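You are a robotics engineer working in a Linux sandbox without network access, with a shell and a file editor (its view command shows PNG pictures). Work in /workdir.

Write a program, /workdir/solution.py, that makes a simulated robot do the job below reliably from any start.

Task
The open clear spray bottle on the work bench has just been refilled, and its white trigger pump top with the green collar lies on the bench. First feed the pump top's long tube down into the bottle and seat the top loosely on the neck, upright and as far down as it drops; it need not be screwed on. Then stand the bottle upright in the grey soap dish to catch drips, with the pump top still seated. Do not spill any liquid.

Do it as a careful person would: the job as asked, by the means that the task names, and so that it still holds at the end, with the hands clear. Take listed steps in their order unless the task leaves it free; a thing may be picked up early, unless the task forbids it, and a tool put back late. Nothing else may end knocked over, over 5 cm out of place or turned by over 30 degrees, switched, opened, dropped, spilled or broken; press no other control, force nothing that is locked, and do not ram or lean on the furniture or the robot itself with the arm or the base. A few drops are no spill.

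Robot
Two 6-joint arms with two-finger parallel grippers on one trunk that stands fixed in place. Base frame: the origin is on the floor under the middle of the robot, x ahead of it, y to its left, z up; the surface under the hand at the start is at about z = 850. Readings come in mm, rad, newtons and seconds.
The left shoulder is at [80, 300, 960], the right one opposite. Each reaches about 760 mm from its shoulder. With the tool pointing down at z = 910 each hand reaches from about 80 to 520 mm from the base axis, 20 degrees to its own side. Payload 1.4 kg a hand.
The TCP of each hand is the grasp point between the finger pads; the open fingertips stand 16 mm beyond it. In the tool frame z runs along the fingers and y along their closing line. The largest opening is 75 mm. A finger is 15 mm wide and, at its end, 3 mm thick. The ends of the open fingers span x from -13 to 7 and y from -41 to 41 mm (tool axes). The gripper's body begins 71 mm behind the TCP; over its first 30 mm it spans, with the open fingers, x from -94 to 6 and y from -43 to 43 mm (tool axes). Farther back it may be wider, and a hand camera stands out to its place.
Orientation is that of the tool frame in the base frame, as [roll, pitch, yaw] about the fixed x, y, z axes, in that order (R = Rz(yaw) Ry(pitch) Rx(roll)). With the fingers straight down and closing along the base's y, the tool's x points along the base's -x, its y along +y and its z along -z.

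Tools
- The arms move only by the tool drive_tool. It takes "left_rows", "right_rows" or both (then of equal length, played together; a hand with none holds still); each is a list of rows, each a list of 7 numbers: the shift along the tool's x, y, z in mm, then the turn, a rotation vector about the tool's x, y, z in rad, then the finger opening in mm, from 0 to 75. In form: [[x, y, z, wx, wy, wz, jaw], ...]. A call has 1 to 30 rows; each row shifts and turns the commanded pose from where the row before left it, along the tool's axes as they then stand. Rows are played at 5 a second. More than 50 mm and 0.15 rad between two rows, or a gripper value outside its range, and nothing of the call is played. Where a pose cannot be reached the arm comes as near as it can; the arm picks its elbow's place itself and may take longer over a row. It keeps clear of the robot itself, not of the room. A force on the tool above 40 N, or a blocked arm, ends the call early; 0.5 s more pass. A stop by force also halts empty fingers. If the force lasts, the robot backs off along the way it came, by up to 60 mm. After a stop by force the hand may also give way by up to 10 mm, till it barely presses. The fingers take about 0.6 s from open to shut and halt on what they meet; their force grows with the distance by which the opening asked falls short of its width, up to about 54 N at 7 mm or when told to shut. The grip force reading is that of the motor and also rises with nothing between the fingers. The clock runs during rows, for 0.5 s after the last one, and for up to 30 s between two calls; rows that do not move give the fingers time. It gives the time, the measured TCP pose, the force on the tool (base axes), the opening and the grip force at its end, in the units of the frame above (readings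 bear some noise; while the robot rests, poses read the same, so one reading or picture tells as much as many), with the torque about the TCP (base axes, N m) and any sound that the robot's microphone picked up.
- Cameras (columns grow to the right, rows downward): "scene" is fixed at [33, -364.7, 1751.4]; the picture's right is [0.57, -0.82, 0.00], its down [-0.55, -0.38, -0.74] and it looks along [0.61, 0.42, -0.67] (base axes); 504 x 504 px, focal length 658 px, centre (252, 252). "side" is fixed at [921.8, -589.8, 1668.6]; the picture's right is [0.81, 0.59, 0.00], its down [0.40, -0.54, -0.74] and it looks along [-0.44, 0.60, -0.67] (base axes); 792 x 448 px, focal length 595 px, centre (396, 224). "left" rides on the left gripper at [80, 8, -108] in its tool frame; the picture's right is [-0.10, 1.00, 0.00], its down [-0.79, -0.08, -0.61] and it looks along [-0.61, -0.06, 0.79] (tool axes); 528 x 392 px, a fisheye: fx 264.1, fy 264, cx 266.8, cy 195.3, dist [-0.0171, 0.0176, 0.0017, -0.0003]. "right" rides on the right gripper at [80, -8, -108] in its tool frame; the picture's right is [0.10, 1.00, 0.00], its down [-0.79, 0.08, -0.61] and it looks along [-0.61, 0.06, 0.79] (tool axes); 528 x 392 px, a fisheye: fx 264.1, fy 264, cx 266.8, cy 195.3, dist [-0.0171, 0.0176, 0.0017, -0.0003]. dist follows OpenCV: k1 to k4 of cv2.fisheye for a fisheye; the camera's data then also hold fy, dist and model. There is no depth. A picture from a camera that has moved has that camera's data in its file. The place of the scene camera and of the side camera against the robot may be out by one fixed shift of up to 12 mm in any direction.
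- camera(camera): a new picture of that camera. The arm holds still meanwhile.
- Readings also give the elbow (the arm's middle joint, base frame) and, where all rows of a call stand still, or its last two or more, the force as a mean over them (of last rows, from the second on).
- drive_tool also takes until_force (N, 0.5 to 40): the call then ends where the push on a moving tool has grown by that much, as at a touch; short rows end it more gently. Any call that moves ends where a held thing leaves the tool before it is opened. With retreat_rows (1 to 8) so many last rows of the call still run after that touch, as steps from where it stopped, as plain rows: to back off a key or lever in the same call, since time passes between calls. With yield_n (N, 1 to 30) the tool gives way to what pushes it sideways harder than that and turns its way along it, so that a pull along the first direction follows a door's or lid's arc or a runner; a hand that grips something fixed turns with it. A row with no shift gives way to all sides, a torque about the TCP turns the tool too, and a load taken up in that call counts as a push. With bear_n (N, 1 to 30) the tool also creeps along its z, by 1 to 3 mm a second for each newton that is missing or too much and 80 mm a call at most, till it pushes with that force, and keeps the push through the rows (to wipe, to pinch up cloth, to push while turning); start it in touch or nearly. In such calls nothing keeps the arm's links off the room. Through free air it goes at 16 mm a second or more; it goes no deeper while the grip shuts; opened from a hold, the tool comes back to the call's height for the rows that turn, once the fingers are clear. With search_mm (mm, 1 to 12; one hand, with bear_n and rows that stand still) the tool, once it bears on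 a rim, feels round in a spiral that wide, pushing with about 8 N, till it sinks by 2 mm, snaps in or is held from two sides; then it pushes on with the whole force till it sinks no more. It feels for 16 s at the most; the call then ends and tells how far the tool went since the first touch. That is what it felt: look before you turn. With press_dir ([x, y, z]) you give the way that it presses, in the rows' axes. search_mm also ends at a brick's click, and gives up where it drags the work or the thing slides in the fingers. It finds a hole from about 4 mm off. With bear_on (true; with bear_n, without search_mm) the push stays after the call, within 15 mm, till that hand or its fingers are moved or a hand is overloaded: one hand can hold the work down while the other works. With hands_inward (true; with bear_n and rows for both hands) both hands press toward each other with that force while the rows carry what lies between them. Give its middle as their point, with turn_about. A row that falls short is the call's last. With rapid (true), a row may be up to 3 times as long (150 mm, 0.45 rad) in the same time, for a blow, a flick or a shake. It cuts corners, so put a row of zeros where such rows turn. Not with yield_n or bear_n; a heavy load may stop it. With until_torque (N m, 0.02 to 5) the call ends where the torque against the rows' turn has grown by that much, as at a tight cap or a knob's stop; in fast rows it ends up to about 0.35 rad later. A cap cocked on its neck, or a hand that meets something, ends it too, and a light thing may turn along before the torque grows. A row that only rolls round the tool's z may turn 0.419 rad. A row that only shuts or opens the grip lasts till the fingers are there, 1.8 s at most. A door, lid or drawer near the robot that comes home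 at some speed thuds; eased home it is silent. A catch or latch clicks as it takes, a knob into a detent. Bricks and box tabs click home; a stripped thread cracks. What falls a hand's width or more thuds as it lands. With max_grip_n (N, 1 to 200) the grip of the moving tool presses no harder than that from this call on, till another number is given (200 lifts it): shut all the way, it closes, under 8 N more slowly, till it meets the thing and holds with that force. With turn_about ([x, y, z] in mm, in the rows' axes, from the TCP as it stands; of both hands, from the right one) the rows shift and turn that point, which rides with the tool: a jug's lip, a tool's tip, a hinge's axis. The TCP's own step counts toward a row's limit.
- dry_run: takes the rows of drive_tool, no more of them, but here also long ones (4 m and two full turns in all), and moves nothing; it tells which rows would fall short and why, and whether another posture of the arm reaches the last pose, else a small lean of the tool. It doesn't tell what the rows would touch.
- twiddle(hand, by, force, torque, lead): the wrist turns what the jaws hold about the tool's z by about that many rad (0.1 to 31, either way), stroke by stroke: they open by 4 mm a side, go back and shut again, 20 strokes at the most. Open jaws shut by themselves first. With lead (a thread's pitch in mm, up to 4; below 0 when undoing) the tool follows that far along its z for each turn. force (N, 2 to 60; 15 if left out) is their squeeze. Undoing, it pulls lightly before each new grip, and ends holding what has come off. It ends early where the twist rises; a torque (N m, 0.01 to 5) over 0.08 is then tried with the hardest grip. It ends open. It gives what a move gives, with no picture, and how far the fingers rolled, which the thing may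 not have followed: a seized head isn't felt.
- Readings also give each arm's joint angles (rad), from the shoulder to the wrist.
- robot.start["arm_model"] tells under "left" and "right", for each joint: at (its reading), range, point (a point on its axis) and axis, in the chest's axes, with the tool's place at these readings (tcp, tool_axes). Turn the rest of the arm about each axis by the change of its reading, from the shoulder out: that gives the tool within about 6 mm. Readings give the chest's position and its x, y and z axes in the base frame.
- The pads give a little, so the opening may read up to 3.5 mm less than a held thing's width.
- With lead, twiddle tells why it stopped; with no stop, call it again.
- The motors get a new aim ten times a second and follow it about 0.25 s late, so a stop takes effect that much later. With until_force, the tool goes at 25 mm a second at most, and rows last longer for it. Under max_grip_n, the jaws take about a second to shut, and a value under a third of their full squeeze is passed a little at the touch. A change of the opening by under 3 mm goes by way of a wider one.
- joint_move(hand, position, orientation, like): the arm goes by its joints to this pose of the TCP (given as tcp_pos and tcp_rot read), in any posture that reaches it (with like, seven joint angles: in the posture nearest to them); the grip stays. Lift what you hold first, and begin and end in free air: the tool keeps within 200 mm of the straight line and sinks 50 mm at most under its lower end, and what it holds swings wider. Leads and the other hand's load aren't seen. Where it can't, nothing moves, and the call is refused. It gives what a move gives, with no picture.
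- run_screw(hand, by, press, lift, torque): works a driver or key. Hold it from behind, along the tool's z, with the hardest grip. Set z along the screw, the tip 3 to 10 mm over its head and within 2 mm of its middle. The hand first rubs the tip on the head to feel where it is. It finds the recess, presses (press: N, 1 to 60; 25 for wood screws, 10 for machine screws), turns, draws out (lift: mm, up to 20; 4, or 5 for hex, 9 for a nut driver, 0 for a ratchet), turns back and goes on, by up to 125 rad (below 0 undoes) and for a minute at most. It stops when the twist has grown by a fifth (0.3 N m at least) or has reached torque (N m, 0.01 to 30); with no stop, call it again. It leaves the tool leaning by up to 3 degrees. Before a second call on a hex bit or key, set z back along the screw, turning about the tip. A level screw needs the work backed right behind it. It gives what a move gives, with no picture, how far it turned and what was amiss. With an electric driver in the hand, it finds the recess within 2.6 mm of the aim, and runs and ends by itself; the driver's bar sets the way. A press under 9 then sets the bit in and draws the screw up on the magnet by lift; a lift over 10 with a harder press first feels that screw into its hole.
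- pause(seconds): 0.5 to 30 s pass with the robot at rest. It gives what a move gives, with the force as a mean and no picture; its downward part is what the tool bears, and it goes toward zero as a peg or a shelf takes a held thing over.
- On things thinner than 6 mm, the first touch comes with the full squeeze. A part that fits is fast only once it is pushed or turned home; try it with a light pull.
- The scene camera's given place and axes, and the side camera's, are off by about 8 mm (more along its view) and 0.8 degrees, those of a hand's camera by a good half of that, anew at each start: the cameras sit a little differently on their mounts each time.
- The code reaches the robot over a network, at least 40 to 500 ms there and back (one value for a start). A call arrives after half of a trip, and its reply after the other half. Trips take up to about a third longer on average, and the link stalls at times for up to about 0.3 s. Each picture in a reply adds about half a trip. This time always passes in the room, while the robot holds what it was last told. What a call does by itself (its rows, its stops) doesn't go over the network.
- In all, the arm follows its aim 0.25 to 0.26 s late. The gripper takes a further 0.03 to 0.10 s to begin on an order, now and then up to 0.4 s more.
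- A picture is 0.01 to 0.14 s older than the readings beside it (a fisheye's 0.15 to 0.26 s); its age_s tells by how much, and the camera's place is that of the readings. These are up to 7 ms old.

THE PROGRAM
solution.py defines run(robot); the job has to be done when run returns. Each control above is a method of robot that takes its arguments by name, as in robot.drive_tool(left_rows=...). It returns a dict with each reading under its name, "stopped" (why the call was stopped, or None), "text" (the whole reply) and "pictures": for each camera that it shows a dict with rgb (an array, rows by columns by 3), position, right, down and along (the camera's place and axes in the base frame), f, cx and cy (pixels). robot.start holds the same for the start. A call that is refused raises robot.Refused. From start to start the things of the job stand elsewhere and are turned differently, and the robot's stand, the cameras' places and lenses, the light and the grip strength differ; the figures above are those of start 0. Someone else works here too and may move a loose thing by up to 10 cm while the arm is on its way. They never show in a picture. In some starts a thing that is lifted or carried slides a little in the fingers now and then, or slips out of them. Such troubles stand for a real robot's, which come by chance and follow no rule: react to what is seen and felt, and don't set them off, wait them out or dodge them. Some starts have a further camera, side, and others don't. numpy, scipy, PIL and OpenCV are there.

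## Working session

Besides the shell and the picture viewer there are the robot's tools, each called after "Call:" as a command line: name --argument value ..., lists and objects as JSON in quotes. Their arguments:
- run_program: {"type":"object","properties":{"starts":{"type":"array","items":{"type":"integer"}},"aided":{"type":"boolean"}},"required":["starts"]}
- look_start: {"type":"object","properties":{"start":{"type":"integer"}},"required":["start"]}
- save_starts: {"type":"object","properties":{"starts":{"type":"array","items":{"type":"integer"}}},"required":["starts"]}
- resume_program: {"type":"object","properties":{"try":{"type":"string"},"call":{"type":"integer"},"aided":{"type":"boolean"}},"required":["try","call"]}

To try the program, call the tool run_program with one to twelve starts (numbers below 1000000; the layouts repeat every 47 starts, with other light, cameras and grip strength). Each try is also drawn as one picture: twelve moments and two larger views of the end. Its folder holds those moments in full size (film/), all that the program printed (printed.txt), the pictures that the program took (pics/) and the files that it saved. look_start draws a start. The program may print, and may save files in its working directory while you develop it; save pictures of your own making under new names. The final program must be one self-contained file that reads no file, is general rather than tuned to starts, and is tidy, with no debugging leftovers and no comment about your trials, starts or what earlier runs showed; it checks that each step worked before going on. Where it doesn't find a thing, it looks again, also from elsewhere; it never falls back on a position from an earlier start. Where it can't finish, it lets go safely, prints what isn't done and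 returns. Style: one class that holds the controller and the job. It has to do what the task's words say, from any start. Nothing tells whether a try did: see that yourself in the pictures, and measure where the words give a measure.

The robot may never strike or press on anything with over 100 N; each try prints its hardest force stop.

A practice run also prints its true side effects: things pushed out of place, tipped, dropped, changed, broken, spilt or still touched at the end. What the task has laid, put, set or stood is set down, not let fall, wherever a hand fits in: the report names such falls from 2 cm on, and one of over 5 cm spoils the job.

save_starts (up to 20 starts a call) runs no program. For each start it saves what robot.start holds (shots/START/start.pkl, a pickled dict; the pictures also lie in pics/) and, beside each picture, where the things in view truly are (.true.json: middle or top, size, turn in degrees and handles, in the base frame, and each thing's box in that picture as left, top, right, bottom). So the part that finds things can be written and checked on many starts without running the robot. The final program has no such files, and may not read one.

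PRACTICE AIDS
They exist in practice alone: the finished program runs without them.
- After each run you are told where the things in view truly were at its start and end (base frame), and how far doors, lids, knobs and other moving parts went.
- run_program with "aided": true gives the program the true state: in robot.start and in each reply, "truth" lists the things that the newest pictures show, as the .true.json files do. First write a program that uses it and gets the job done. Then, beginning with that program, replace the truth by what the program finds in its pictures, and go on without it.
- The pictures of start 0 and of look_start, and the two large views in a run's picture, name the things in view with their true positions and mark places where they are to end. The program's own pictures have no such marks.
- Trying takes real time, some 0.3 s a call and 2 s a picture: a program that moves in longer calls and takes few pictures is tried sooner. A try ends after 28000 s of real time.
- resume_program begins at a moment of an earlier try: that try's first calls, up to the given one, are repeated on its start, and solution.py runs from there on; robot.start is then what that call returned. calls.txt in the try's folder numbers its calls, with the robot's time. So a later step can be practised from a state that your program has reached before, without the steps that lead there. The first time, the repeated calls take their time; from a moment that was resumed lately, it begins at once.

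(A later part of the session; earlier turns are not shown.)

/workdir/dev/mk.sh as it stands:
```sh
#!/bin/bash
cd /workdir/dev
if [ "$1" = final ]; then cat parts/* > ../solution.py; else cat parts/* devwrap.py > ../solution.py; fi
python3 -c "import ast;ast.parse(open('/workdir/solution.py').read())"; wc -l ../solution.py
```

```bash
cd /workdir/dev; r=$(ls ../runs | tail -1); echo $r; cut -c1-170 ../runs/$r/dbg.txt | head -60; cat mockall.sh; bash mockall.sh 2>&1 | cut -c1-150 | tail -50
```

```text
033_start28
3 lift 110 err -0.2 2.3 -3.4 / 10 -45 -3
5 check_hold [ -5.4   1.  -12. ] [-3.5 45.1 -9.7] err 2.2 -1.6 -1.7 / 3 -0 -0  q 0.31 0.30 0.30 0.30 0.29 0.54 0.28 0.52 0.08 0.33 0.15 0.30 0.17
16 check_hold [ -0.8   0.6 -15.6] [ -0.3   1.6 -10.9] err 6.9 -1.0 1.4 / 1 0 1  q 0.66
20 locate bottle True [595.9  -2.  849. ] err -0.1 -0.0 -1.0 / -1 q 0.78
22 locate bottle True [594.2  -0.9 850.2] err -1.8 1.1 0.2 / -0 q 0.76
23 lift 110 err 4.6 0.8 -0.6 / 0 0 2
25 check_hold [  0.3   0.5 -16.2] [ -0.5   2.5 -11.1] err 3.7 -0.1 -0.9 / 0 1 1  q 0.64
25 plan_feeding right [16.  29.2 13. ]
30 confirm bottle err -1.4 -0.5 0.3 / 1 moved 3.4 q 0.79 0.79
30 check_hold [  1.    0.2 -21.4] [  0.    4.3 -17.6] err 4.8 -1.8 -0.2 / 1 1 -6 tip [-18.   -5.7  26.9] q 0.60 0.59 0.45 0.39 0.38 0.27 0.33 0.39 0.31 0.28 0.20 0.22 0.0
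34 settle [0.7 0.1 1.3] 0.3
36 confirm bottle err -1.4 -0.5 0.3 / 1 moved 3.2 q 0.77
36 check_hold [  1.9   0.2 -22.5] [ -0.3   3.9 -17.8] err 4.1 -3.1 -1.3 / 1 0 -6 tip [-1.5 -1.5 16.9] q 0.64
39 confirm bottle err -1.4 -0.5 0.3 / 1 moved 1.9 q 0.79
39 check_hold [  1.    0.3 -22.2] [ -0.1   4.2 -17.7] err 4.3 -3.3 -0.5 / 1 1 -6 tip [-1.5 -0.7  9.3] q 0.62 0.64
44 confirm bottle err -1.4 -0.5 0.3 / 1 moved 2.6 q 0.77
44 check_hold [  1.7   0.2 -21.8] [ -0.    4.8 -18.2] err 4.4 -2.7 -0.3 / 1 1 -7 tip [  3.6   1.3 -24.9] q 0.62 0.62
49 settle [ 1.2  0.1 -3.2] 0.5
51 confirm bottle err -1.4 -0.5 0.3 / 1 moved 2.9 q 0.76
51 check_hold [  3.5   0.  -22.6] [ -0.4   3.9 -17.7] err 3.7 -3.2 -2.1 / 1 0 -6  q 0.59 0.51 0.61 0.41 0.51 0.27 0.30 0.35 0.18 0.18 0.14 0.23 0.17
56 check_hold [  2.9   0.6 -25.8] [  0.    6.2 -17.9] err 4.0 0.0 -0.7 / 2 -0 -6  q 0.69
59 sight_neck [3.9 1.2 0. ] est [  2.3  -5.1 258.2] TRUE bottle [596.  -2. 850.] tilt 0 top-b [  0.5  -3.9 259.2] tilt 6
63 sight_neck [ 0.3 -0.5  0. ] est [  6.2  -2.5 258.9] TRUE bottle [596.  -2. 850.] tilt 0 top-b [  4.8  -1.9 259.8] tilt 6
66 seat_collar 222.8 TRUE bottle [595.  -3. 850.] tilt 1 top-b [ -0.1   1.8 233.4] tilt 1
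69 release TRUE bottle [595.  -4. 850.] tilt 0 top-b [  0.7  -0.  233. ] tilt 0
69 advance False t=364.3
80 locate bottle True [595.2  -3.9 848.4] err 0.2 0.1 -1.6 / -0 q 0.83
80 locate dish True [572.7 190.  848.2] err -1.3 1.0 -1.8 / 0 q 0.86
84 locate_top True [ 595.4   -4.4 1082.7] err -0.3 -0.4 -0.3 / 1 1 -1 depth 220.7 q 0.61 0.62 0.63 0.64 0.61 0.74 0.74 0.71 0.60 0.63 0.63 0.64 0.70 0.74
84 map_clutter (np.float64(400.0), 339)
88 confirm bottle err 0.2 -0.2 -1.4 / -0 moved 1.9 q 0.78 0.78
93 confirm bottle err -0.2 -1.0 -1.1 / -0 moved 3.3 q 0.73 0.73
96 confirm bottle err 0.2 -0.0 -0.7 / -1 moved 2.3 q 0.68 0.65
100 settle [-0.5  0.6  5.8] 0.3
101 pick bottle left gap 43.2 [176.6  -0.   -6.7] [  0.3  -0.1 114. ] err 0.2 -0.0 -0.7 / -1
105 lift 15.0 err 0.2 -1.4 0.8 / -1
107 check_hold [175.   -0.7  -8.6] [  0.9   1.6 114.6] err -1.3 -2.8 2.5 / -1  q 0.66
107 confirm dish err -2.1 2.8 -1.8 / -0 moved 3.8 q 0.77 0.75
113 lift 42.0 err 1.7 1.9 2.7 / -1
115 check_hold [174.2  -1.  -10.3] [  1.2   1.5 114.5] err -0.0 1.8 3.5 / -1  q 0.70
115 confirm dish err -1.9 4.3 -1.8 / 3 moved 3.8 q 0.75 0.78
122 lift 42.0 err 1.8 3.0 1.5 / -1
124 check_hold [173.7  -2.8  -9.3] [ -0.    1.7 116.7] err 0.8 1.3 2.0 / 1  q 0.65
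125 carry_bottle err 2.2 4.1 2.8 / 2 TRUE bottle [571. 185. 890.] tilt 2 top-b [ -2.4   0.  234.7] tilt 1 in dish [-5.   0.2 40. ] -2
125 confirm dish err -1.5 5.1 -1.8 / 2 moved 2.8 q 0.68 0.71
131 lower 4.1 TRUE bottle [574. 191. 858.] tilt 3 top-b [ -5.2  -0.5 235.5] tilt 3 in dish [1.6 1.1 8. ] -0
134 release TRUE bottle [580. 191. 859.] tilt 0 top-b [  0.2   0.1 234. ] tilt 0 in dish [ 5.1 -3.8  9. ] 1
134 advance False t=469.9
145 locate bottle True [580.5 191.8 858.2] err 0.5 0.8 -0.8 / -3 q 0.85
145 locate dish True [573.5 189.7 848. ] err -0.5 0.7 -2.0 / 0 q 0.75
149 locate_top True [ 578.8  191.3 1093.3] err -1.3 0.1 0.3 / 0 0 -2 depth 219.9 q 0.65 0.63 0.63 0.66 0.63 0.79 0.79 0.65 0.63 0.63 0.62 0.65 0.63 0.79
149 map_clutter (np.float64(400.0), 372)
149 advance True t=493.7
export OMP_NUM_THREADS=1 OPENBLAS_NUM_THREADS=1
python3 mock.py $(seq 0 2 46 | grep -vxE "4|30|44") > /tmp/m1.txt 2>&1 & python3 mock.py $(seq 1 2 46 | grep -vx 15) > /tmp/m2.txt 2>&1; wait; cat /tmp/m1.txt /tmp/m2.txt | sed 's/| rows.*//; s/bottle/b/g; s/, /,/g' | tail -50
0 g54  c35 r:top(12,-8) feed[0,12,13] ang51 c80 r:b(-1,0) aside[500.  -0.] c26 r:b(15,-10) 
2 g41  c17 r:top(0,0) feed[16,16,13] ang67 c10 r:b(-9,-10) 
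6 g35  c64 l:b(-66,0) aside[590.   0.] c40 r:top(12,0) feed[16,30,13] ang73 c13 l:b(-48,0) 
8 g43  c28 r:top(12,8) feed[0,15,13] ang66 c21 r:b(-38,0) 
10 g33  c24 r:top(0,8) feed[24,23,9] ang78 c10 l:b(-13,-10) 
12 g31  c60 r:b(31,0) aside[470.  -0.] c40 r:top(12,16) feed[24,36,13] ang87 c16 l:b(-24,0) 
14 g34  c46 r:top(12,-8) feed[8,16,13] ang68 c14 r:b(52,-10) 
16 g33  c31 r:top(12,0) feed[352,3,5] ang66 c12 r:b(-5,0) 
18 g45  c36 r:top(0,8) feed[16,17,13] ang67 c11 r:b(-7,-10) 
20 g45  c27 r:top(12,0) feed[8,26,13] ang57 c12 l:b(11,0) 
22 g46  c28 r:top(12,0) feed[16,19,13] ang79 c10 l:b(-22,-10) 
24 g46  c31 r:top(12,0) feed[16,25,13] ang72 c11 l:b(-49,-10) 
26 g46  c21 r:top(12,0) feed[8,19,9] ang73 c13 r:b(66,0) 
28 g33  c49 l:b(-28,0) aside[570.   0.] c41 r:top(12,8) feed[16,30,13] ang73 c12 l:b(18,0) 
32 g33  c46 r:b(11,0) aside[570.  -0.] c42 r:top(12,8) feed[16,30,13] ang73 c12 l:b(-9,-10) 
34 g45  c40 r:top(12,16) feed[8,22,13] ang74 c10 l:b(1,-10) 
36 g33  c61 l:b(-14,0) aside[470. 120.] c28 r:top(12,0) feed[32,46,9] ang83 c26 l:b(-51,0) 
38 g33  c17 r:top(0,0) feed[16,16,13] ang56 c11 r:b(28,-10) 
40 g48  c52 r:top(24,-8) feed[0,23,13] ang67 c17 l:b(-16,-10) 
42 g35  c24 r:top(12,0) feed[8,27,13] ang67 c11 l:b(-35,-10) 
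46 g46  c24 r:top(0,8) feed[16,14,13] ang60 c12 r:b(43,-10) 
1 g33  c17 r:top(0,0) feed[8,8,9] ang65 c15 r:b(40,-10) 
3 g46  c41 r:top(12,8) feed[8,20,13] ang70 c10 l:b(-8,-10) 
5 g46  c38 r:top(12,8) feed[0,11,9] ang70 c12 r:b(1,0) 
7 g33  c33 r:top(12,0) feed[0,15,13] ang61 c10 r:b(-18,-10) 
9 g46  c68 r:b(33,0) aside[570. -90.] c33 r:top(0,16) feed[24,22,13] ang66 c12 r:b(27,0) 
11 g35  c81 r:b(12,0) aside[480.  30.] c20 r:top(12,0) feed[24,38,5] ang84 c13 r:b(81,0) 
13 g47  c21 r:top(12,0) feed[0,11,9] ang59 c12 r:b(3,0) 
17 g35  c45 r:b(18,0) aside[470.  60.] c21 r:top(12,0) feed[32,41,5] ang89 c16 l:b(12,0) 
19 g33  c53 r:b(21,0) aside[470. -30.] c31 r:top(12,8) feed[16,33,9] ang82 c12 l:b(6,0) 
21 g37  c20 r:top(0,0) feed[24,20,13] ang71 c10 r:b(36,-10) 
23 g35  c42 r:top(12,0) feed[24,35,13] ang75 c53 l:b(19,0) aside[510.   0.] c22 l:b(-15,-10) 
25 g46  c28 r:top(12,0) feed[8,17,13] ang59 c31 l:b(-33,-10) 
27 g41  c73 r:b(29,0) aside[470.  60.] c179 r:top(-90,16) aside[ 470. -120.] c74 r:top(-90,0) feed[128,41,5] ang83 c28 r:b(42,-10) 
29 g46  c31 r:top(12,0) feed[8,19,13] ang69 c26 l:b(-27,-10) 
31 g35  c71 r:b(18,0) aside[470. 120.] c25 r:top(12,0) feed[32,46,9] ang83 c13 l:b(18,0) 
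33 g47  c28 r:top(12,0) feed[0,11,13] ang64 c51 r:b(4,0) aside[500.  -0.] c12 l:b(3,0) 
35 g33  c41 r:b(47,0) aside[560.   0.] c33 r:top(0,8) feed[32,31,13] ang78 c14 l:b(-39,0) 
37 g33  c43 r:top(12,-8) feed[0,15,13] ang60 c43 r:b(57,-10) 
39 g46  c26 r:top(0,8) feed[24,21,13] ang73 c11 l:b(-40,-10) 
41 g35  c12 r:top(0,0) feed[32,19,5] ang80 c12 r:b(33,0) 
43 g34  c30 r:top(12,0) feed[16,27,13] ang62 c10 l:b(15,-10) 
45 g35  c22 r:top(12,0) feed[16,24,9] ang68 c23 r:b(73,0) 
```

```bash
cd /workdir/dev; ./mk.sh; cp -r parts old/parts_034; python3 -c "
L=[12,28,43,27,9,11,23,33,35,40,6,19]; print([47*(20+i)+l for i,l in enumerate(L)])"; cat sum.py
```

```text
1556 ../solution.py
[952, 1015, 1077, 1108, 1137, 1186, 1245, 1302, 1351, 1403, 1416, 1476]
import sys,glob,re
for d in sorted(glob.glob(f'/workdir/runs/{sys.argv[1]}*')):
    L=open(d+'/dbg.txt').read().split('\n'); o=[]
    for l in L:
        w=l.split(' ')
        if len(w)<2: continue
        if 'FAILED' in w[1] and not w[1].startswith(('advance','recover')): o.append(w[0]+':'+w[1][:-6])
        elif w[1]=='pick': o.append(f'{w[0]}:{w[3][0].upper()}{w[2][0]}')
        elif w[1]=='sight_neck': o.append('.')
        elif w[1]=='seat_collar': o.append('seat'+w[2])
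        elif '!!' in l: o.append(w[0]+'!!'+l.split('!!')[1][:60])
    rel=[l for l in L if ' release ' in l]; adv=[l for l in L if ' advance' in l]
    print(d.split('_start')[1],' '.join(o).replace('. ','.'),'|',adv and adv[-1].split('advance')[1],'|',rel and re.sub(r' +',' ',rel[-1].split(']',1)[-1]))
```

Call:
run_program --starts '[952,1015,1077,1108,1137,1186,1245,1302,1351,1403,1416,1476]' --aided true

```text
start 952: the program ran to its end; ended at 614 s after 506 calls; force stops 0; side effects: none; picture: runs/034_start952/film.png
truly, at the start (base frame, mm): spray head middle [549.0, -46.0, 883.0], turned -91.0 degrees; spray bottle middle [736.0, -121.0, 969.0], turned 79.0 degrees; soap dish middle [747.0, 166.0, 862.0], turned -82.0 degrees; spray nozzle middle [548.0, -173.0, 859.0], turned to 90.0 degrees (shut 0.0, open 90.0); trigger middle [548.0, -139.0, 868.0], turned to -0.0 degrees (shut 0.0, open 19.0); left bench drawer middle [571.0, 307.0, 712.0], slid to 0.0 (shut 0.0, open 340.0); middle bench drawer middle [571.0, -220.0, 712.0], slid to 0.0 (shut 0.0, open 340.0); scouring sponge middle [700.0, 350.0, 865.0]; measuring jug middle [790.0, -362.0, 922.0], turned -120.0 degrees
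truly, at the end (base frame, mm): spray head middle [755.0, 164.0, 1013.0], turned 29.0 degrees; spray bottle middle [755.0, 163.0, 978.0], turned 93.0 degrees; soap dish middle [747.0, 166.0, 862.0], turned -82.0 degrees; utility room light switch middle [113.0, 583.0, 1203.0], turned to 7.0 degrees (shut -7.0, open 7.0); bathroom light switch middle [86.0, 583.0, 1203.0], turned to 7.0 degrees (shut -7.0, open 7.0)
truly, parts that move: spray nozzle turns from 0 (shut) to 90 (open) degrees: 90 at the start, 90 to 90 on the way, 90 at the end; trigger turns from 0 (shut) to 19 (open) degrees: -0 at the start, -0 to -0 on the way, -0 at the end; left bench drawer slides from 0 (shut) to 340 (open) mm: 0 at the start, 0 to 0 on the way, 0 at the end; middle bench drawer slides from 0 (shut) to 340 (open) mm: 0 at the start, 0 to 0 on the way, 0 at the end; utility room light switch turns from -7 (shut) to 7 (open) degrees: 7 at the start, 7 to 7 on the way, 7 at the end; bathroom light switch turns from -7 (shut) to 7 (open) degrees: 7 at the start, 7 to 7 on the way, 7 at the end; soap dispenser pump slides from 0 (shut) to 13 (open) mm: -0 at the start, -0 to -0 on the way, -0 at the end
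advance: a move was stopped: stopped in row 4 (left hand): the arm was blocked; the commanded pose is now the measured one
advance: a move was stopped: stopped in row 4 (left hand): the arm was blocked; the commanded pose is now the measured one

start 1015: the program ran to its end; ended at 384 s after 289 calls; force stops 0; side effects: none; picture: runs/034_start1015/film.png
truly, at the start (base frame, mm): spray head middle [471.0, -55.0, 883.0], turned -91.0 degrees; spray bottle middle [694.0, 3.0, 969.0], turned 140.0 degrees; soap dish middle [574.0, 189.0, 862.0], turned 55.0 degrees; spray nozzle middle [470.0, -182.0, 859.0], turned to 90.0 degrees (shut 0.0, open 90.0); trigger middle [470.0, -148.0, 868.0], turned to -0.0 degrees (shut 0.0, open 19.0); left bench drawer middle [621.0, 407.0, 712.0], slid to 0.0 (shut 0.0, open 340.0); measuring jug middle [713.0, -370.0, 922.0], turned -120.0 degrees; middle bench drawer middle [621.0, -120.0, 712.0], slid to 0.0 (shut 0.0, open 340.0); scouring sponge middle [750.0, 450.0, 865.0]; bottle brush middle [597.0, -700.0, 882.0], turned -88.0 degrees; right bench drawer middle [621.0, -647.0, 712.0], slid to 0.0 (shut 0.0, open 340.0)
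truly, at the end (base frame, mm): spray head middle [577.0, 188.0, 1013.0], turned -16.0 degrees; spray bottle middle [577.0, 188.0, 978.0], turned 49.0 degrees; soap dish middle [574.0, 189.0, 862.0], turned 55.0 degrees; trigger middle [609.0, 179.0, 1102.0], turned to -0.0 degrees (shut 0.0, open 19.0); spray nozzle middle [623.0, 175.0, 1134.0], turned to 90.0 degrees (shut 0.0, open 90.0); utility room light switch middle [163.0, 683.0, 1203.0], turned to 7.0 degrees (shut -7.0, open 7.0); bathroom light switch middle [136.0, 683.0, 1203.0], turned to 7.0 degrees (shut -7.0, open 7.0); measuring jug middle [713.0, -370.0, 922.0], turned -120.0 degrees
truly, parts that move: spray nozzle turns from 0 (shut) to 90 (open) degrees: 90 at the start, 90 to 90 on the way, 90 at the end; trigger turns from 0 (shut) to 19 (open) degrees: -0 at the start, -0 to -0 on the way, -0 at the end; left bench drawer slides from 0 (shut) to 340 (open) mm: 0 at the start, 0 to 0 on the way, 0 at the end; middle bench drawer slides from 0 (shut) to 340 (open) mm: 0 at the start, 0 to 0 on the way, 0 at the end; right bench drawer slides from 0 (shut) to 340 (open) mm: 0 at the start, 0 to 0 on the way, 0 at the end; utility room light switch turns from -7 (shut) to 7 (open) degrees: 7 at the start, 7 to 7 on the way, 7 at the end; bathroom light switch turns from -7 (shut) to 7 (open) degrees: 7 at the start, 7 to 7 on the way, 7 at the end
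advance: the bottle has slid down in the fingers

start 1077: the program ran to its end; ended at 293 s after 204 calls; force stops 0; side effects: none; picture: runs/034_start1077/film.png
truly, at the start (base frame, mm): spray head middle [491.0, -105.0, 883.0], turned -91.0 degrees; spray bottle middle [621.0, -15.0, 969.0], turned -165.0 degrees; soap dish middle [691.0, 114.0, 862.0], turned -160.0 degrees; spray nozzle middle [490.0, -232.0, 859.0], turned to 90.0 degrees (shut 0.0, open 90.0); trigger middle [490.0, -198.0, 868.0], turned to -0.0 degrees (shut 0.0, open 19.0); left bench drawer middle [671.0, 357.0, 712.0], slid to 0.0 (shut 0.0, open 340.0); middle bench drawer middle [671.0, -170.0, 712.0], slid to 0.0 (shut 0.0, open 340.0); measuring jug middle [733.0, -420.0, 922.0], turned -120.0 degrees; scouring sponge middle [800.0, 400.0, 865.0]
truly, at the end (base frame, mm): spray head middle [694.0, 111.0, 1013.0], turned 17.0 degrees; spray bottle middle [693.0, 111.0, 978.0], turned -161.0 degrees; soap dish middle [691.0, 114.0, 862.0], turned -160.0 degrees; utility room light switch middle [214.0, 633.0, 1203.0], turned to 7.0 degrees (shut -7.0, open 7.0)
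truly, parts that move: spray nozzle turns from 0 (shut) to 90 (open) degrees: 90 at the start, 90 to 90 on the way, 90 at the end; trigger turns from 0 (shut) to 19 (open) degrees: -0 at the start, -0 to -0 on the way, -0 at the end; left bench drawer slides from 0 (shut) to 340 (open) mm: 0 at the start, 0 to 0 on the way, 0 at the end; middle bench drawer slides from 0 (shut) to 340 (open) mm: 0 at the start, 0 to 0 on the way, 0 at the end; utility room light switch turns from -7 (shut) to 7 (open) degrees: 7 at the start, 7 to 7 on the way, 7 at the end; bathroom light switch turns from -7 (shut) to 7 (open) degrees: 7 at the start, 7 to 7 on the way, 7 at the end

start 1108: the program ran to its end; ended at 455 s after 346 calls; force stops 0; side effects: none; picture: runs/034_start1108/film.png
truly, at the start (base frame, mm): spray head middle [511.0, -15.0, 877.0], turned -26.0 degrees; spray bottle middle [532.0, -254.0, 969.0], turned 29.0 degrees; soap dish middle [595.0, 87.0, 862.0], turned 103.0 degrees; left bench drawer middle [571.0, 257.0, 712.0], slid to 0.0 (shut 0.0, open 340.0); spray nozzle middle [500.0, -143.0, 859.0], turned to 90.0 degrees (shut 0.0, open 90.0); trigger middle [501.0, -108.0, 864.0], turned to -0.0 degrees (shut 0.0, open 19.0); scouring sponge middle [700.0, 300.0, 865.0]; middle bench drawer middle [571.0, -270.0, 712.0], slid to 0.0 (shut 0.0, open 340.0)
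truly, at the end (base frame, mm): spray head middle [597.0, 86.0, 1013.0], turned 102.0 degrees; spray bottle middle [598.0, 86.0, 978.0], turned 104.0 degrees; soap dish middle [595.0, 87.0, 862.0], turned 103.0 degrees; spray nozzle middle [588.0, 133.0, 1134.0], turned to 90.0 degrees (shut 0.0, open 90.0); trigger middle [591.0, 118.0, 1102.0], turned to -0.0 degrees (shut 0.0, open 19.0)
truly, parts that move: left bench drawer slides from 0 (shut) to 340 (open) mm: 0 at the start, 0 to 0 on the way, 0 at the end; spray nozzle turns from 0 (shut) to 90 (open) degrees: 90 at the start, 90 to 90 on the way, 90 at the end; trigger turns from 0 (shut) to 19 (open) degrees: -0 at the start, -0 to -0 on the way, -0 at the end; middle bench drawer slides from 0 (shut) to 340 (open) mm: 0 at the start, 0 to 0 on the way, 0 at the end; utility room light switch turns from -7 (shut) to 7 (open) degrees: 7 at the start, 7 to 7 on the way, 7 at the end; bathroom light switch turns from -7 (shut) to 7 (open) degrees: 7 at the start, 7 to 7 on the way, 7 at the end

start 1137: the program ran to its end; ended at 294 s after 200 calls; force stops 0; side effects: none; picture: runs/034_start1137/film.png
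truly, at the start (base frame, mm): spray head middle [463.0, -55.0, 883.0], turned -91.0 degrees; spray bottle middle [677.0, -113.0, 969.0], turned -21.0 degrees; soap dish middle [580.0, 87.0, 862.0], turned 143.0 degrees; spray nozzle middle [462.0, -182.0, 859.0], turned to 90.0 degrees (shut 0.0, open 90.0); trigger middle [462.0, -148.0, 868.0], turned to -0.0 degrees (shut 0.0, open 19.0); left bench drawer middle [621.0, 407.0, 712.0], slid to 0.0 (shut 0.0, open 340.0); measuring jug middle [705.0, -370.0, 922.0], turned -120.0 degrees; middle bench drawer middle [621.0, -120.0, 712.0], slid to 0.0 (shut 0.0, open 340.0); scouring sponge middle [750.0, 450.0, 865.0]; bottle brush middle [589.0, -700.0, 882.0], turned -88.0 degrees; right bench drawer middle [621.0, -647.0, 712.0], slid to 0.0 (shut 0.0, open 340.0)
truly, at the end (base frame, mm): spray head middle [580.0, 91.0, 1013.0], turned -4.0 degrees; spray bottle middle [580.0, 91.0, 978.0], turned -38.0 degrees; soap dish middle [580.0, 87.0, 862.0], turned 143.0 degrees; utility room light switch middle [163.0, 683.0, 1203.0], turned to 7.0 degrees (shut -7.0, open 7.0); bathroom light switch middle [136.0, 683.0, 1203.0], turned to 7.0 degrees (shut -7.0, open 7.0); trigger middle [613.0, 89.0, 1102.0], turned to -0.0 degrees (shut 0.0, open 19.0); spray nozzle middle [628.0, 88.0, 1134.0], turned to 90.0 degrees (shut 0.0, open 90.0); measuring jug middle [705.0, -370.0, 922.0], turned -120.0 degrees
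truly, parts that move: spray nozzle turns from 0 (shut) to 90 (open) degrees: 90 at the start, 90 to 90 on the way, 90 at the end; trigger turns from 0 (shut) to 19 (open) degrees: -0 at the start, -0 to -0 on the way, -0 at the end; left bench drawer slides from 0 (shut) to 340 (open) mm: 0 at the start, 0 to 0 on the way, 0 at the end; middle bench drawer slides from 0 (shut) to 340 (open) mm: 0 at the start, 0 to 0 on the way, 0 at the end; right bench drawer slides from 0 (shut) to 340 (open) mm: 0 at the start, 0 to 0 on the way, 0 at the end; utility room light switch turns from -7 (shut) to 7 (open) degrees: 7 at the start, 7 to 7 on the way, 7 at the end; bathroom light switch turns from -7 (shut) to 7 (open) degrees: 7 at the start, 7 to 7 on the way, 7 at the end

start 1186: the program ran to its end; ended at 1048 s after 794 calls; force stops 0; side effects: none; picture: runs/034_start1186/film.png
truly, at the start (base frame, mm): spray head middle [496.0, -155.0, 883.0], turned -91.0 degrees; spray bottle middle [749.0, -145.0, 969.0], turned -168.0 degrees; soap dish middle [567.0, 117.0, 862.0], turned 152.0 degrees; spray nozzle middle [495.0, -282.0, 859.0], turned to 90.0 degrees (shut 0.0, open 90.0); trigger middle [495.0, -248.0, 868.0], turned to -0.0 degrees (shut 0.0, open 19.0); left bench drawer middle [621.0, 307.0, 712.0], slid to 0.0 (shut 0.0, open 340.0); scouring sponge middle [750.0, 350.0, 865.0]; middle bench drawer middle [621.0, -220.0, 712.0], slid to 0.0 (shut 0.0, open 340.0)
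truly, at the end (base frame, mm): spray head middle [617.0, -106.0, 877.0], turned -10.0 degrees; spray bottle middle [474.0, -6.0, 969.0], turned -37.0 degrees; soap dish middle [567.0, 117.0, 862.0], turned 152.0 degrees; utility room light switch middle [163.0, 583.0, 1203.0], turned to 7.0 degrees (shut -7.0, open 7.0); bathroom light switch middle [136.0, 583.0, 1203.0], turned to 7.0 degrees (shut -7.0, open 7.0); spray nozzle middle [640.0, -232.0, 859.0], turned to 89.6 degrees (shut 0.0, open 90.0); trigger middle [632.0, -199.0, 864.0], turned to -0.0 degrees (shut 0.0, open 19.0)
truly, parts that move: spray nozzle turns from 0 (shut) to 90 (open) degrees: 90 at the start, 88.6 to 90 on the way, 89.6 at the end; trigger turns from 0 (shut) to 19 (open) degrees: -0 at the start, -0 to -0 on the way, -0 at the end; left bench drawer slides from 0 (shut) to 340 (open) mm: 0 at the start, 0 to 0 on the way, 0 at the end; middle bench drawer slides from 0 (shut) to 340 (open) mm: 0 at the start, 0 to 0 on the way, 0 at the end; utility room light switch turns from -7 (shut) to 7 (open) degrees: 7 at the start, 7 to 7 on the way, 7 at the end; bathroom light switch turns from -7 (shut) to 7 (open) degrees: 7 at the start, 7 to 7 on the way, 7 at the end
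advance: the bottle has slid down in the fingers
advance: the fingers do not get round the top
advance: the bottle has slid down in the fingers
advance: the bottle has slid down in the fingers
advance: the bottle has slid down in the fingers
Not done: the bottle is not seen standing in the dish with its top seated.

start 1245: the program ran to its end; ended at 342 s after 280 calls; force stops 0; side effects: none; picture: runs/034_start1245/film.png
truly, at the start (base frame, mm): spray head middle [495.0, -55.0, 883.0], turned -91.0 degrees; spray bottle middle [579.0, 67.0, 969.0], turned 73.0 degrees; soap dish middle [732.0, 14.0, 862.0], turned -27.0 degrees; spray nozzle middle [494.0, -182.0, 859.0], turned to 90.0 degrees (shut 0.0, open 90.0); trigger middle [494.0, -148.0, 868.0], turned to -0.0 degrees (shut 0.0, open 19.0); left bench drawer middle [621.0, 407.0, 712.0], slid to 0.0 (shut 0.0, open 340.0); middle bench drawer middle [621.0, -120.0, 712.0], slid to 0.0 (shut 0.0, open 340.0); measuring jug middle [736.0, -370.0, 922.0], turned -120.0 degrees; scouring sponge middle [750.0, 450.0, 865.0]; bottle brush middle [621.0, -700.0, 882.0], turned -88.0 degrees; right bench drawer middle [621.0, -647.0, 712.0], slid to 0.0 (shut 0.0, open 340.0)
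truly, at the end (base frame, mm): spray head middle [729.0, 15.0, 1013.0], turned -66.0 degrees; spray bottle middle [729.0, 15.0, 978.0], turned -26.0 degrees; soap dish middle [732.0, 14.0, 862.0], turned -27.0 degrees
truly, parts that move: spray nozzle turns from 0 (shut) to 90 (open) degrees: 90 at the start, 90 to 90 on the way, 90 at the end; trigger turns from 0 (shut) to 19 (open) degrees: -0 at the start, -0 to -0 on the way, -0 at the end; left bench drawer slides from 0 (shut) to 340 (open) mm: 0 at the start, 0 to 0 on the way, 0 at the end; middle bench drawer slides from 0 (shut) to 340 (open) mm: 0 at the start, 0 to 0 on the way, 0 at the end; right bench drawer slides from 0 (shut) to 340 (open) mm: 0 at the start, 0 to 0 on the way, 0 at the end; utility room light switch turns from -7 (shut) to 7 (open) degrees: 7 at the start, 7 to 7 on the way, 7 at the end; bathroom light switch turns from -7 (shut) to 7 (open) degrees: 7 at the start, 7 to 7 on the way, 7 at the end
advance: the bottle has slid down in the fingers

start 1302: the program ran to its end; ended at 478 s after 312 calls; force stops 0; side effects: none; picture: runs/034_start1302/film.png
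truly, at the start (base frame, mm): spray head middle [499.0, -124.0, 883.0], turned -91.0 degrees; spray bottle middle [703.0, -180.0, 969.0], turned -14.0 degrees; soap dish middle [642.0, 192.0, 862.0], turned -9.0 degrees; spray nozzle middle [498.0, -251.0, 859.0], turned to 90.0 degrees (shut 0.0, open 90.0); trigger middle [498.0, -217.0, 868.0], turned to -0.0 degrees (shut 0.0, open 19.0); left bench drawer middle [521.0, 257.0, 712.0], slid to 0.0 (shut 0.0, open 340.0); scouring sponge middle [650.0, 300.0, 865.0]; middle bench drawer middle [521.0, -270.0, 712.0], slid to 0.0 (shut 0.0, open 340.0); bar of soap middle [810.0, 260.0, 865.0], turned -75.0 degrees; nail brush middle [810.0, 400.0, 867.0], turned -70.0 degrees
truly, at the end (base frame, mm): spray head middle [646.0, 186.0, 1013.0], turned -5.0 degrees; spray bottle middle [646.0, 186.0, 978.0], turned -10.0 degrees; soap dish middle [642.0, 192.0, 862.0], turned -9.0 degrees; utility room light switch middle [63.0, 533.0, 1203.0], turned to 7.0 degrees (shut -7.0, open 7.0); bathroom light switch middle [36.0, 533.0, 1203.0], turned to 7.0 degrees (shut -7.0, open 7.0); trigger middle [679.0, 184.0, 1102.0], turned to -0.0 degrees (shut 0.0, open 19.0); spray nozzle middle [694.0, 182.0, 1134.0], turned to 90.0 degrees (shut 0.0, open 90.0); scouring sponge middle [650.0, 300.0, 865.0]
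truly, parts that move: spray nozzle turns from 0 (shut) to 90 (open) degrees: 90 at the start, 90 to 90 on the way, 90 at the end; trigger turns from 0 (shut) to 19 (open) degrees: -0 at the start, -0 to -0 on the way, -0 at the end; left bench drawer slides from 0 (shut) to 340 (open) mm: 0 at the start, 0 to 0 on the way, 0 at the end; middle bench drawer slides from 0 (shut) to 340 (open) mm: 0 at the start, 0 to 0 on the way, 0 at the end; utility room light switch turns from -7 (shut) to 7 (open) degrees: 7 at the start, 7 to 7 on the way, 7 at the end; bathroom light switch turns from -7 (shut) to 7 (open) degrees: 7 at the start, 7 to 7 on the way, 7 at the end; shower gel bottle flip lid turns from 0 (shut) to 150 (open) degrees: -0 at the start, -0 to -0 on the way, -0 at the end; junior shampoo bottle flip lid turns from 0 (shut) to 150 (open) degrees: -0 at the start, -0 to -0 on the way, -0 at the end
advance: the bottle is not seen where it was
advance: the bottle has slid down in the fingers

start 1351: the program ran to its end; ended at 332 s after 237 calls; force stops 0; side effects: none; picture: runs/034_start1351/film.png
truly, at the start (base frame, mm): spray head middle [449.0, -57.0, 883.0], turned -91.0 degrees; spray bottle middle [679.0, -86.0, 969.0], turned -13.0 degrees; soap dish middle [648.0, 169.0, 862.0], turned -1.0 degrees; spray nozzle middle [448.0, -184.0, 859.0], turned to 90.0 degrees (shut 0.0, open 90.0); trigger middle [448.0, -150.0, 868.0], turned to -0.0 degrees (shut 0.0, open 19.0); left bench drawer middle [471.0, 307.0, 712.0], slid to 0.0 (shut 0.0, open 340.0); middle bench drawer middle [471.0, -220.0, 712.0], slid to 0.0 (shut 0.0, open 340.0); scouring sponge middle [600.0, 350.0, 865.0]; measuring jug middle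 [690.0, -373.0, 922.0], turned -120.0 degrees; bar of soap middle [760.0, 310.0, 865.0], turned -75.0 degrees; nail brush middle [760.0, 450.0, 867.0], turned -70.0 degrees; bottle brush middle [575.0, -702.0, 882.0], turned -88.0 degrees; oil vial middle [820.0, -150.0, 879.0], turned -90.0 degrees; vial cap middle [820.0, -150.0, 904.0], turned -90.0 degrees
truly, at the end (base frame, mm): spray head middle [652.0, 175.0, 1013.0], turned 114.0 degrees; spray bottle middle [653.0, 175.0, 978.0], turned -8.0 degrees; soap dish middle [648.0, 169.0, 862.0], turned -1.0 degrees; spray nozzle middle [633.0, 219.0, 1134.0], turned to 90.0 degrees (shut 0.0, open 90.0); trigger middle [639.0, 206.0, 1102.0], turned to -0.0 degrees (shut 0.0, open 19.0); scouring sponge middle [600.0, 350.0, 865.0]; utility room light switch middle [13.0, 583.0, 1203.0], turned to 7.0 degrees (shut -7.0, open 7.0); bathroom light switch middle [-14.0, 583.0, 1203.0], turned to 7.0 degrees (shut -7.0, open 7.0); measuring jug middle [690.0, -373.0, 922.0], turned -120.0 degrees; left bench drawer middle [471.0, 307.0, 712.0], slid to 0.0 (shut 0.0, open 340.0)
truly, parts that move: spray nozzle turns from 0 (shut) to 90 (open) degrees: 90 at the start, 90 to 90 on the way, 90 at the end; trigger turns from 0 (shut) to 19 (open) degrees: -0 at the start, -0 to -0 on the way, -0 at the end; left bench drawer slides from 0 (shut) to 340 (open) mm: 0 at the start, 0 to 0 on the way, 0 at the end; middle bench drawer slides from 0 (shut) to 340 (open) mm: 0 at the start, 0 to 0 on the way, 0 at the end; utility room light switch turns from -7 (shut) to 7 (open) degrees: 7 at the start, 7 to 7 on the way, 7 at the end; bathroom light switch turns from -7 (shut) to 7 (open) degrees: 7 at the start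, 7 to 7 on the way, 7 at the end; soap dispenser pump slides from 0 (shut) to 13 (open) mm: -0 at the start, -0 to -0 on the way, -0 at the end

start 1403: the program ran to its end; ended at 266 s after 192 calls; force stops 0; side effects: none; picture: runs/034_start1403/film.png
truly, at the start (base frame, mm): spray head middle [549.0, -100.0, 883.0], turned -91.0 degrees; spray bottle middle [690.0, -29.0, 969.0], turned 158.0 degrees; soap dish middle [625.0, 111.0, 862.0], turned -76.0 degrees; spray nozzle middle [548.0, -227.0, 859.0], turned to 90.0 degrees (shut 0.0, open 90.0); trigger middle [548.0, -193.0, 868.0], turned to -0.0 degrees (shut 0.0, open 19.0); left bench drawer middle [571.0, 307.0, 712.0], slid to 0.0 (shut 0.0, open 340.0); middle bench drawer middle [571.0, -220.0, 712.0], slid to 0.0 (shut 0.0, open 340.0); scouring sponge middle [700.0, 350.0, 865.0]; measuring jug middle [790.0, -415.0, 922.0], turned -120.0 degrees
truly, at the end (base frame, mm): spray head middle [624.0, 110.0, 1013.0], turned -51.0 degrees; spray bottle middle [624.0, 110.0, 978.0], turned 103.0 degrees; soap dish middle [625.0, 111.0, 862.0], turned -76.0 degrees; utility room light switch middle [113.0, 583.0, 1203.0], turned to 7.0 degrees (shut -7.0, open 7.0); bathroom light switch middle [86.0, 583.0, 1203.0], turned to 7.0 degrees (shut -7.0, open 7.0); trigger middle [645.0, 85.0, 1102.0], turned to -0.0 degrees (shut 0.0, open 19.0); spray nozzle middle [654.0, 73.0, 1134.0], turned to 90.0 degrees (shut 0.0, open 90.0)
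truly, parts that move: spray nozzle turns from 0 (shut) to 90 (open) degrees: 90 at the start, 90 to 90 on the way, 90 at the end; trigger turns from 0 (shut) to 19 (open) degrees: -0 at the start, -0 to -0 on the way, -0 at the end; left bench drawer slides from 0 (shut) to 340 (open) mm: 0 at the start, 0 to 0 on the way, 0 at the end; middle bench drawer slides from 0 (shut) to 340 (open) mm: 0 at the start, 0 to 0 on the way, 0 at the end; utility room light switch turns from -7 (shut) to 7 (open) degrees: 7 at the start, 7 to 7 on the way, 7 at the end; bathroom light switch turns from -7 (shut) to 7 (open) degrees: 7 at the start, 7 to 7 on the way, 7 at the end; junior shampoo bottle flip lid turns from 0 (shut) to 150 (open) degrees: -0 at the start, -0 to -0 on the way, -0 at the end; shower gel bottle flip lid turns from 0 (shut) to 150 (open) degrees: -0 at the start, -0 to -0 on the way, -0 at the end

start 1416: the program ran to its end; ended at 461 s after 254 calls; force stops 0; side effects: none; picture: runs/034_start1416/film.png
truly, at the start (base frame, mm): spray head middle [499.0, -56.0, 883.0], turned -91.0 degrees; spray bottle middle [584.0, -107.0, 969.0], turned -132.0 degrees; soap dish middle [625.0, 131.0, 862.0], turned -9.0 degrees; spray nozzle middle [498.0, -183.0, 859.0], turned to 90.0 degrees (shut 0.0, open 90.0); trigger middle [498.0, -149.0, 868.0], turned to -0.0 degrees (shut 0.0, open 19.0); left bench drawer middle [521.0, 307.0, 712.0], slid to 0.0 (shut 0.0, open 340.0); middle bench drawer middle [521.0, -220.0, 712.0], slid to 0.0 (shut 0.0, open 340.0); scouring sponge middle [650.0, 350.0, 865.0]; measuring jug middle [740.0, -372.0, 922.0], turned -120.0 degrees; bar of soap middle [810.0, 310.0, 865.0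], turned -75.0 degrees; nail brush middle [810.0, 450.0, 867.0], turned -70.0 degrees; bottle brush middle [625.0, -701.0, 882.0], turned -88.0 degrees
truly, at the end (base frame, mm): spray head middle [622.0, 135.0, 1013.0], turned 111.0 degrees; spray bottle middle [623.0, 134.0, 978.0], turned -12.0 degrees; soap dish middle [625.0, 131.0, 862.0], turned -9.0 degrees; spray nozzle middle [606.0, 179.0, 1134.0], turned to 90.0 degrees (shut 0.0, open 90.0); trigger middle [611.0, 166.0, 1102.0], turned to -0.0 degrees (shut 0.0, open 19.0); scouring sponge middle [650.0, 350.0, 865.0]
truly, parts that move: spray nozzle turns from 0 (shut) to 90 (open) degrees: 90 at the start, 90 to 90 on the way, 90 at the end; trigger turns from 0 (shut) to 19 (open) degrees: -0 at the start, -0 to -0 on the way, -0 at the end; left bench drawer slides from 0 (shut) to 340 (open) mm: 0 at the start, 0 to 0 on the way, 0 at the end; middle bench drawer slides from 0 (shut) to 340 (open) mm: 0 at the start, 0 to 0 on the way, 0 at the end; utility room light switch turns from -7 (shut) to 7 (open) degrees: 7 at the start, 7 to 7 on the way, 7 at the end; bathroom light switch turns from -7 (shut) to 7 (open) degrees: 7 at the start, 7 to 7 on the way, 7 at the end; soap dispenser pump slides from 0 (shut) to 13 (open) mm: -0 at the start, -0 to -0 on the way, -0 at the end

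start 1476: the program ran to its end; ended at 374 s after 246 calls; force stops 0; side effects: none; picture: runs/034_start1476/film.png
truly, at the start (base frame, mm): spray head middle [549.0, -103.0, 883.0], turned -91.0 degrees; spray bottle middle [716.0, -68.0, 969.0], turned -57.0 degrees; soap dish middle [691.0, 99.0, 862.0], turned -98.0 degrees; spray nozzle middle [548.0, -230.0, 859.0], turned to 90.0 degrees (shut 0.0, open 90.0); trigger middle [548.0, -196.0, 868.0], turned to -0.0 degrees (shut 0.0, open 19.0); left bench drawer middle [571.0, 257.0, 712.0], slid to 0.0 (shut 0.0, open 340.0); middle bench drawer middle [571.0, -270.0, 712.0], slid to 0.0 (shut 0.0, open 340.0); scouring sponge middle [700.0, 300.0, 865.0]; measuring jug middle [790.0, -418.0, 922.0], turned -120.0 degrees
truly, at the end (base frame, mm): spray head middle [696.0, 100.0, 1013.0], turned 0.0 degrees; spray bottle middle [696.0, 100.0, 978.0], turned -97.0 degrees; soap dish middle [691.0, 99.0, 862.0], turned -97.0 degrees; utility room light switch middle [113.0, 533.0, 1203.0], turned to 7.0 degrees (shut -7.0, open 7.0); bathroom light switch middle [86.0, 533.0, 1203.0], turned to 7.0 degrees (shut -7.0, open 7.0)
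truly, parts that move: spray nozzle turns from 0 (shut) to 90 (open) degrees: 90 at the start, 90 to 90 on the way, 90 at the end; trigger turns from 0 (shut) to 19 (open) degrees: -0 at the start, -0 to -0 on the way, -0 at the end; left bench drawer slides from 0 (shut) to 340 (open) mm: 0 at the start, 0 to 0 on the way, 0 at the end; middle bench drawer slides from 0 (shut) to 340 (open) mm: 0 at the start, 0 to 0 on the way, 0 at the end; utility room light switch turns from -7 (shut) to 7 (open) degrees: 7 at the start, 7 to 7 on the way, 7 at the end; bathroom light switch turns from -7 (shut) to 7 (open) degrees: 7 at the start, 7 to 7 on the way, 7 at the end; soap dispenser pump slides from 0 (shut) to 13 (open) mm: -0 at the start, -0 to -0 on the way, -0 at the end
```

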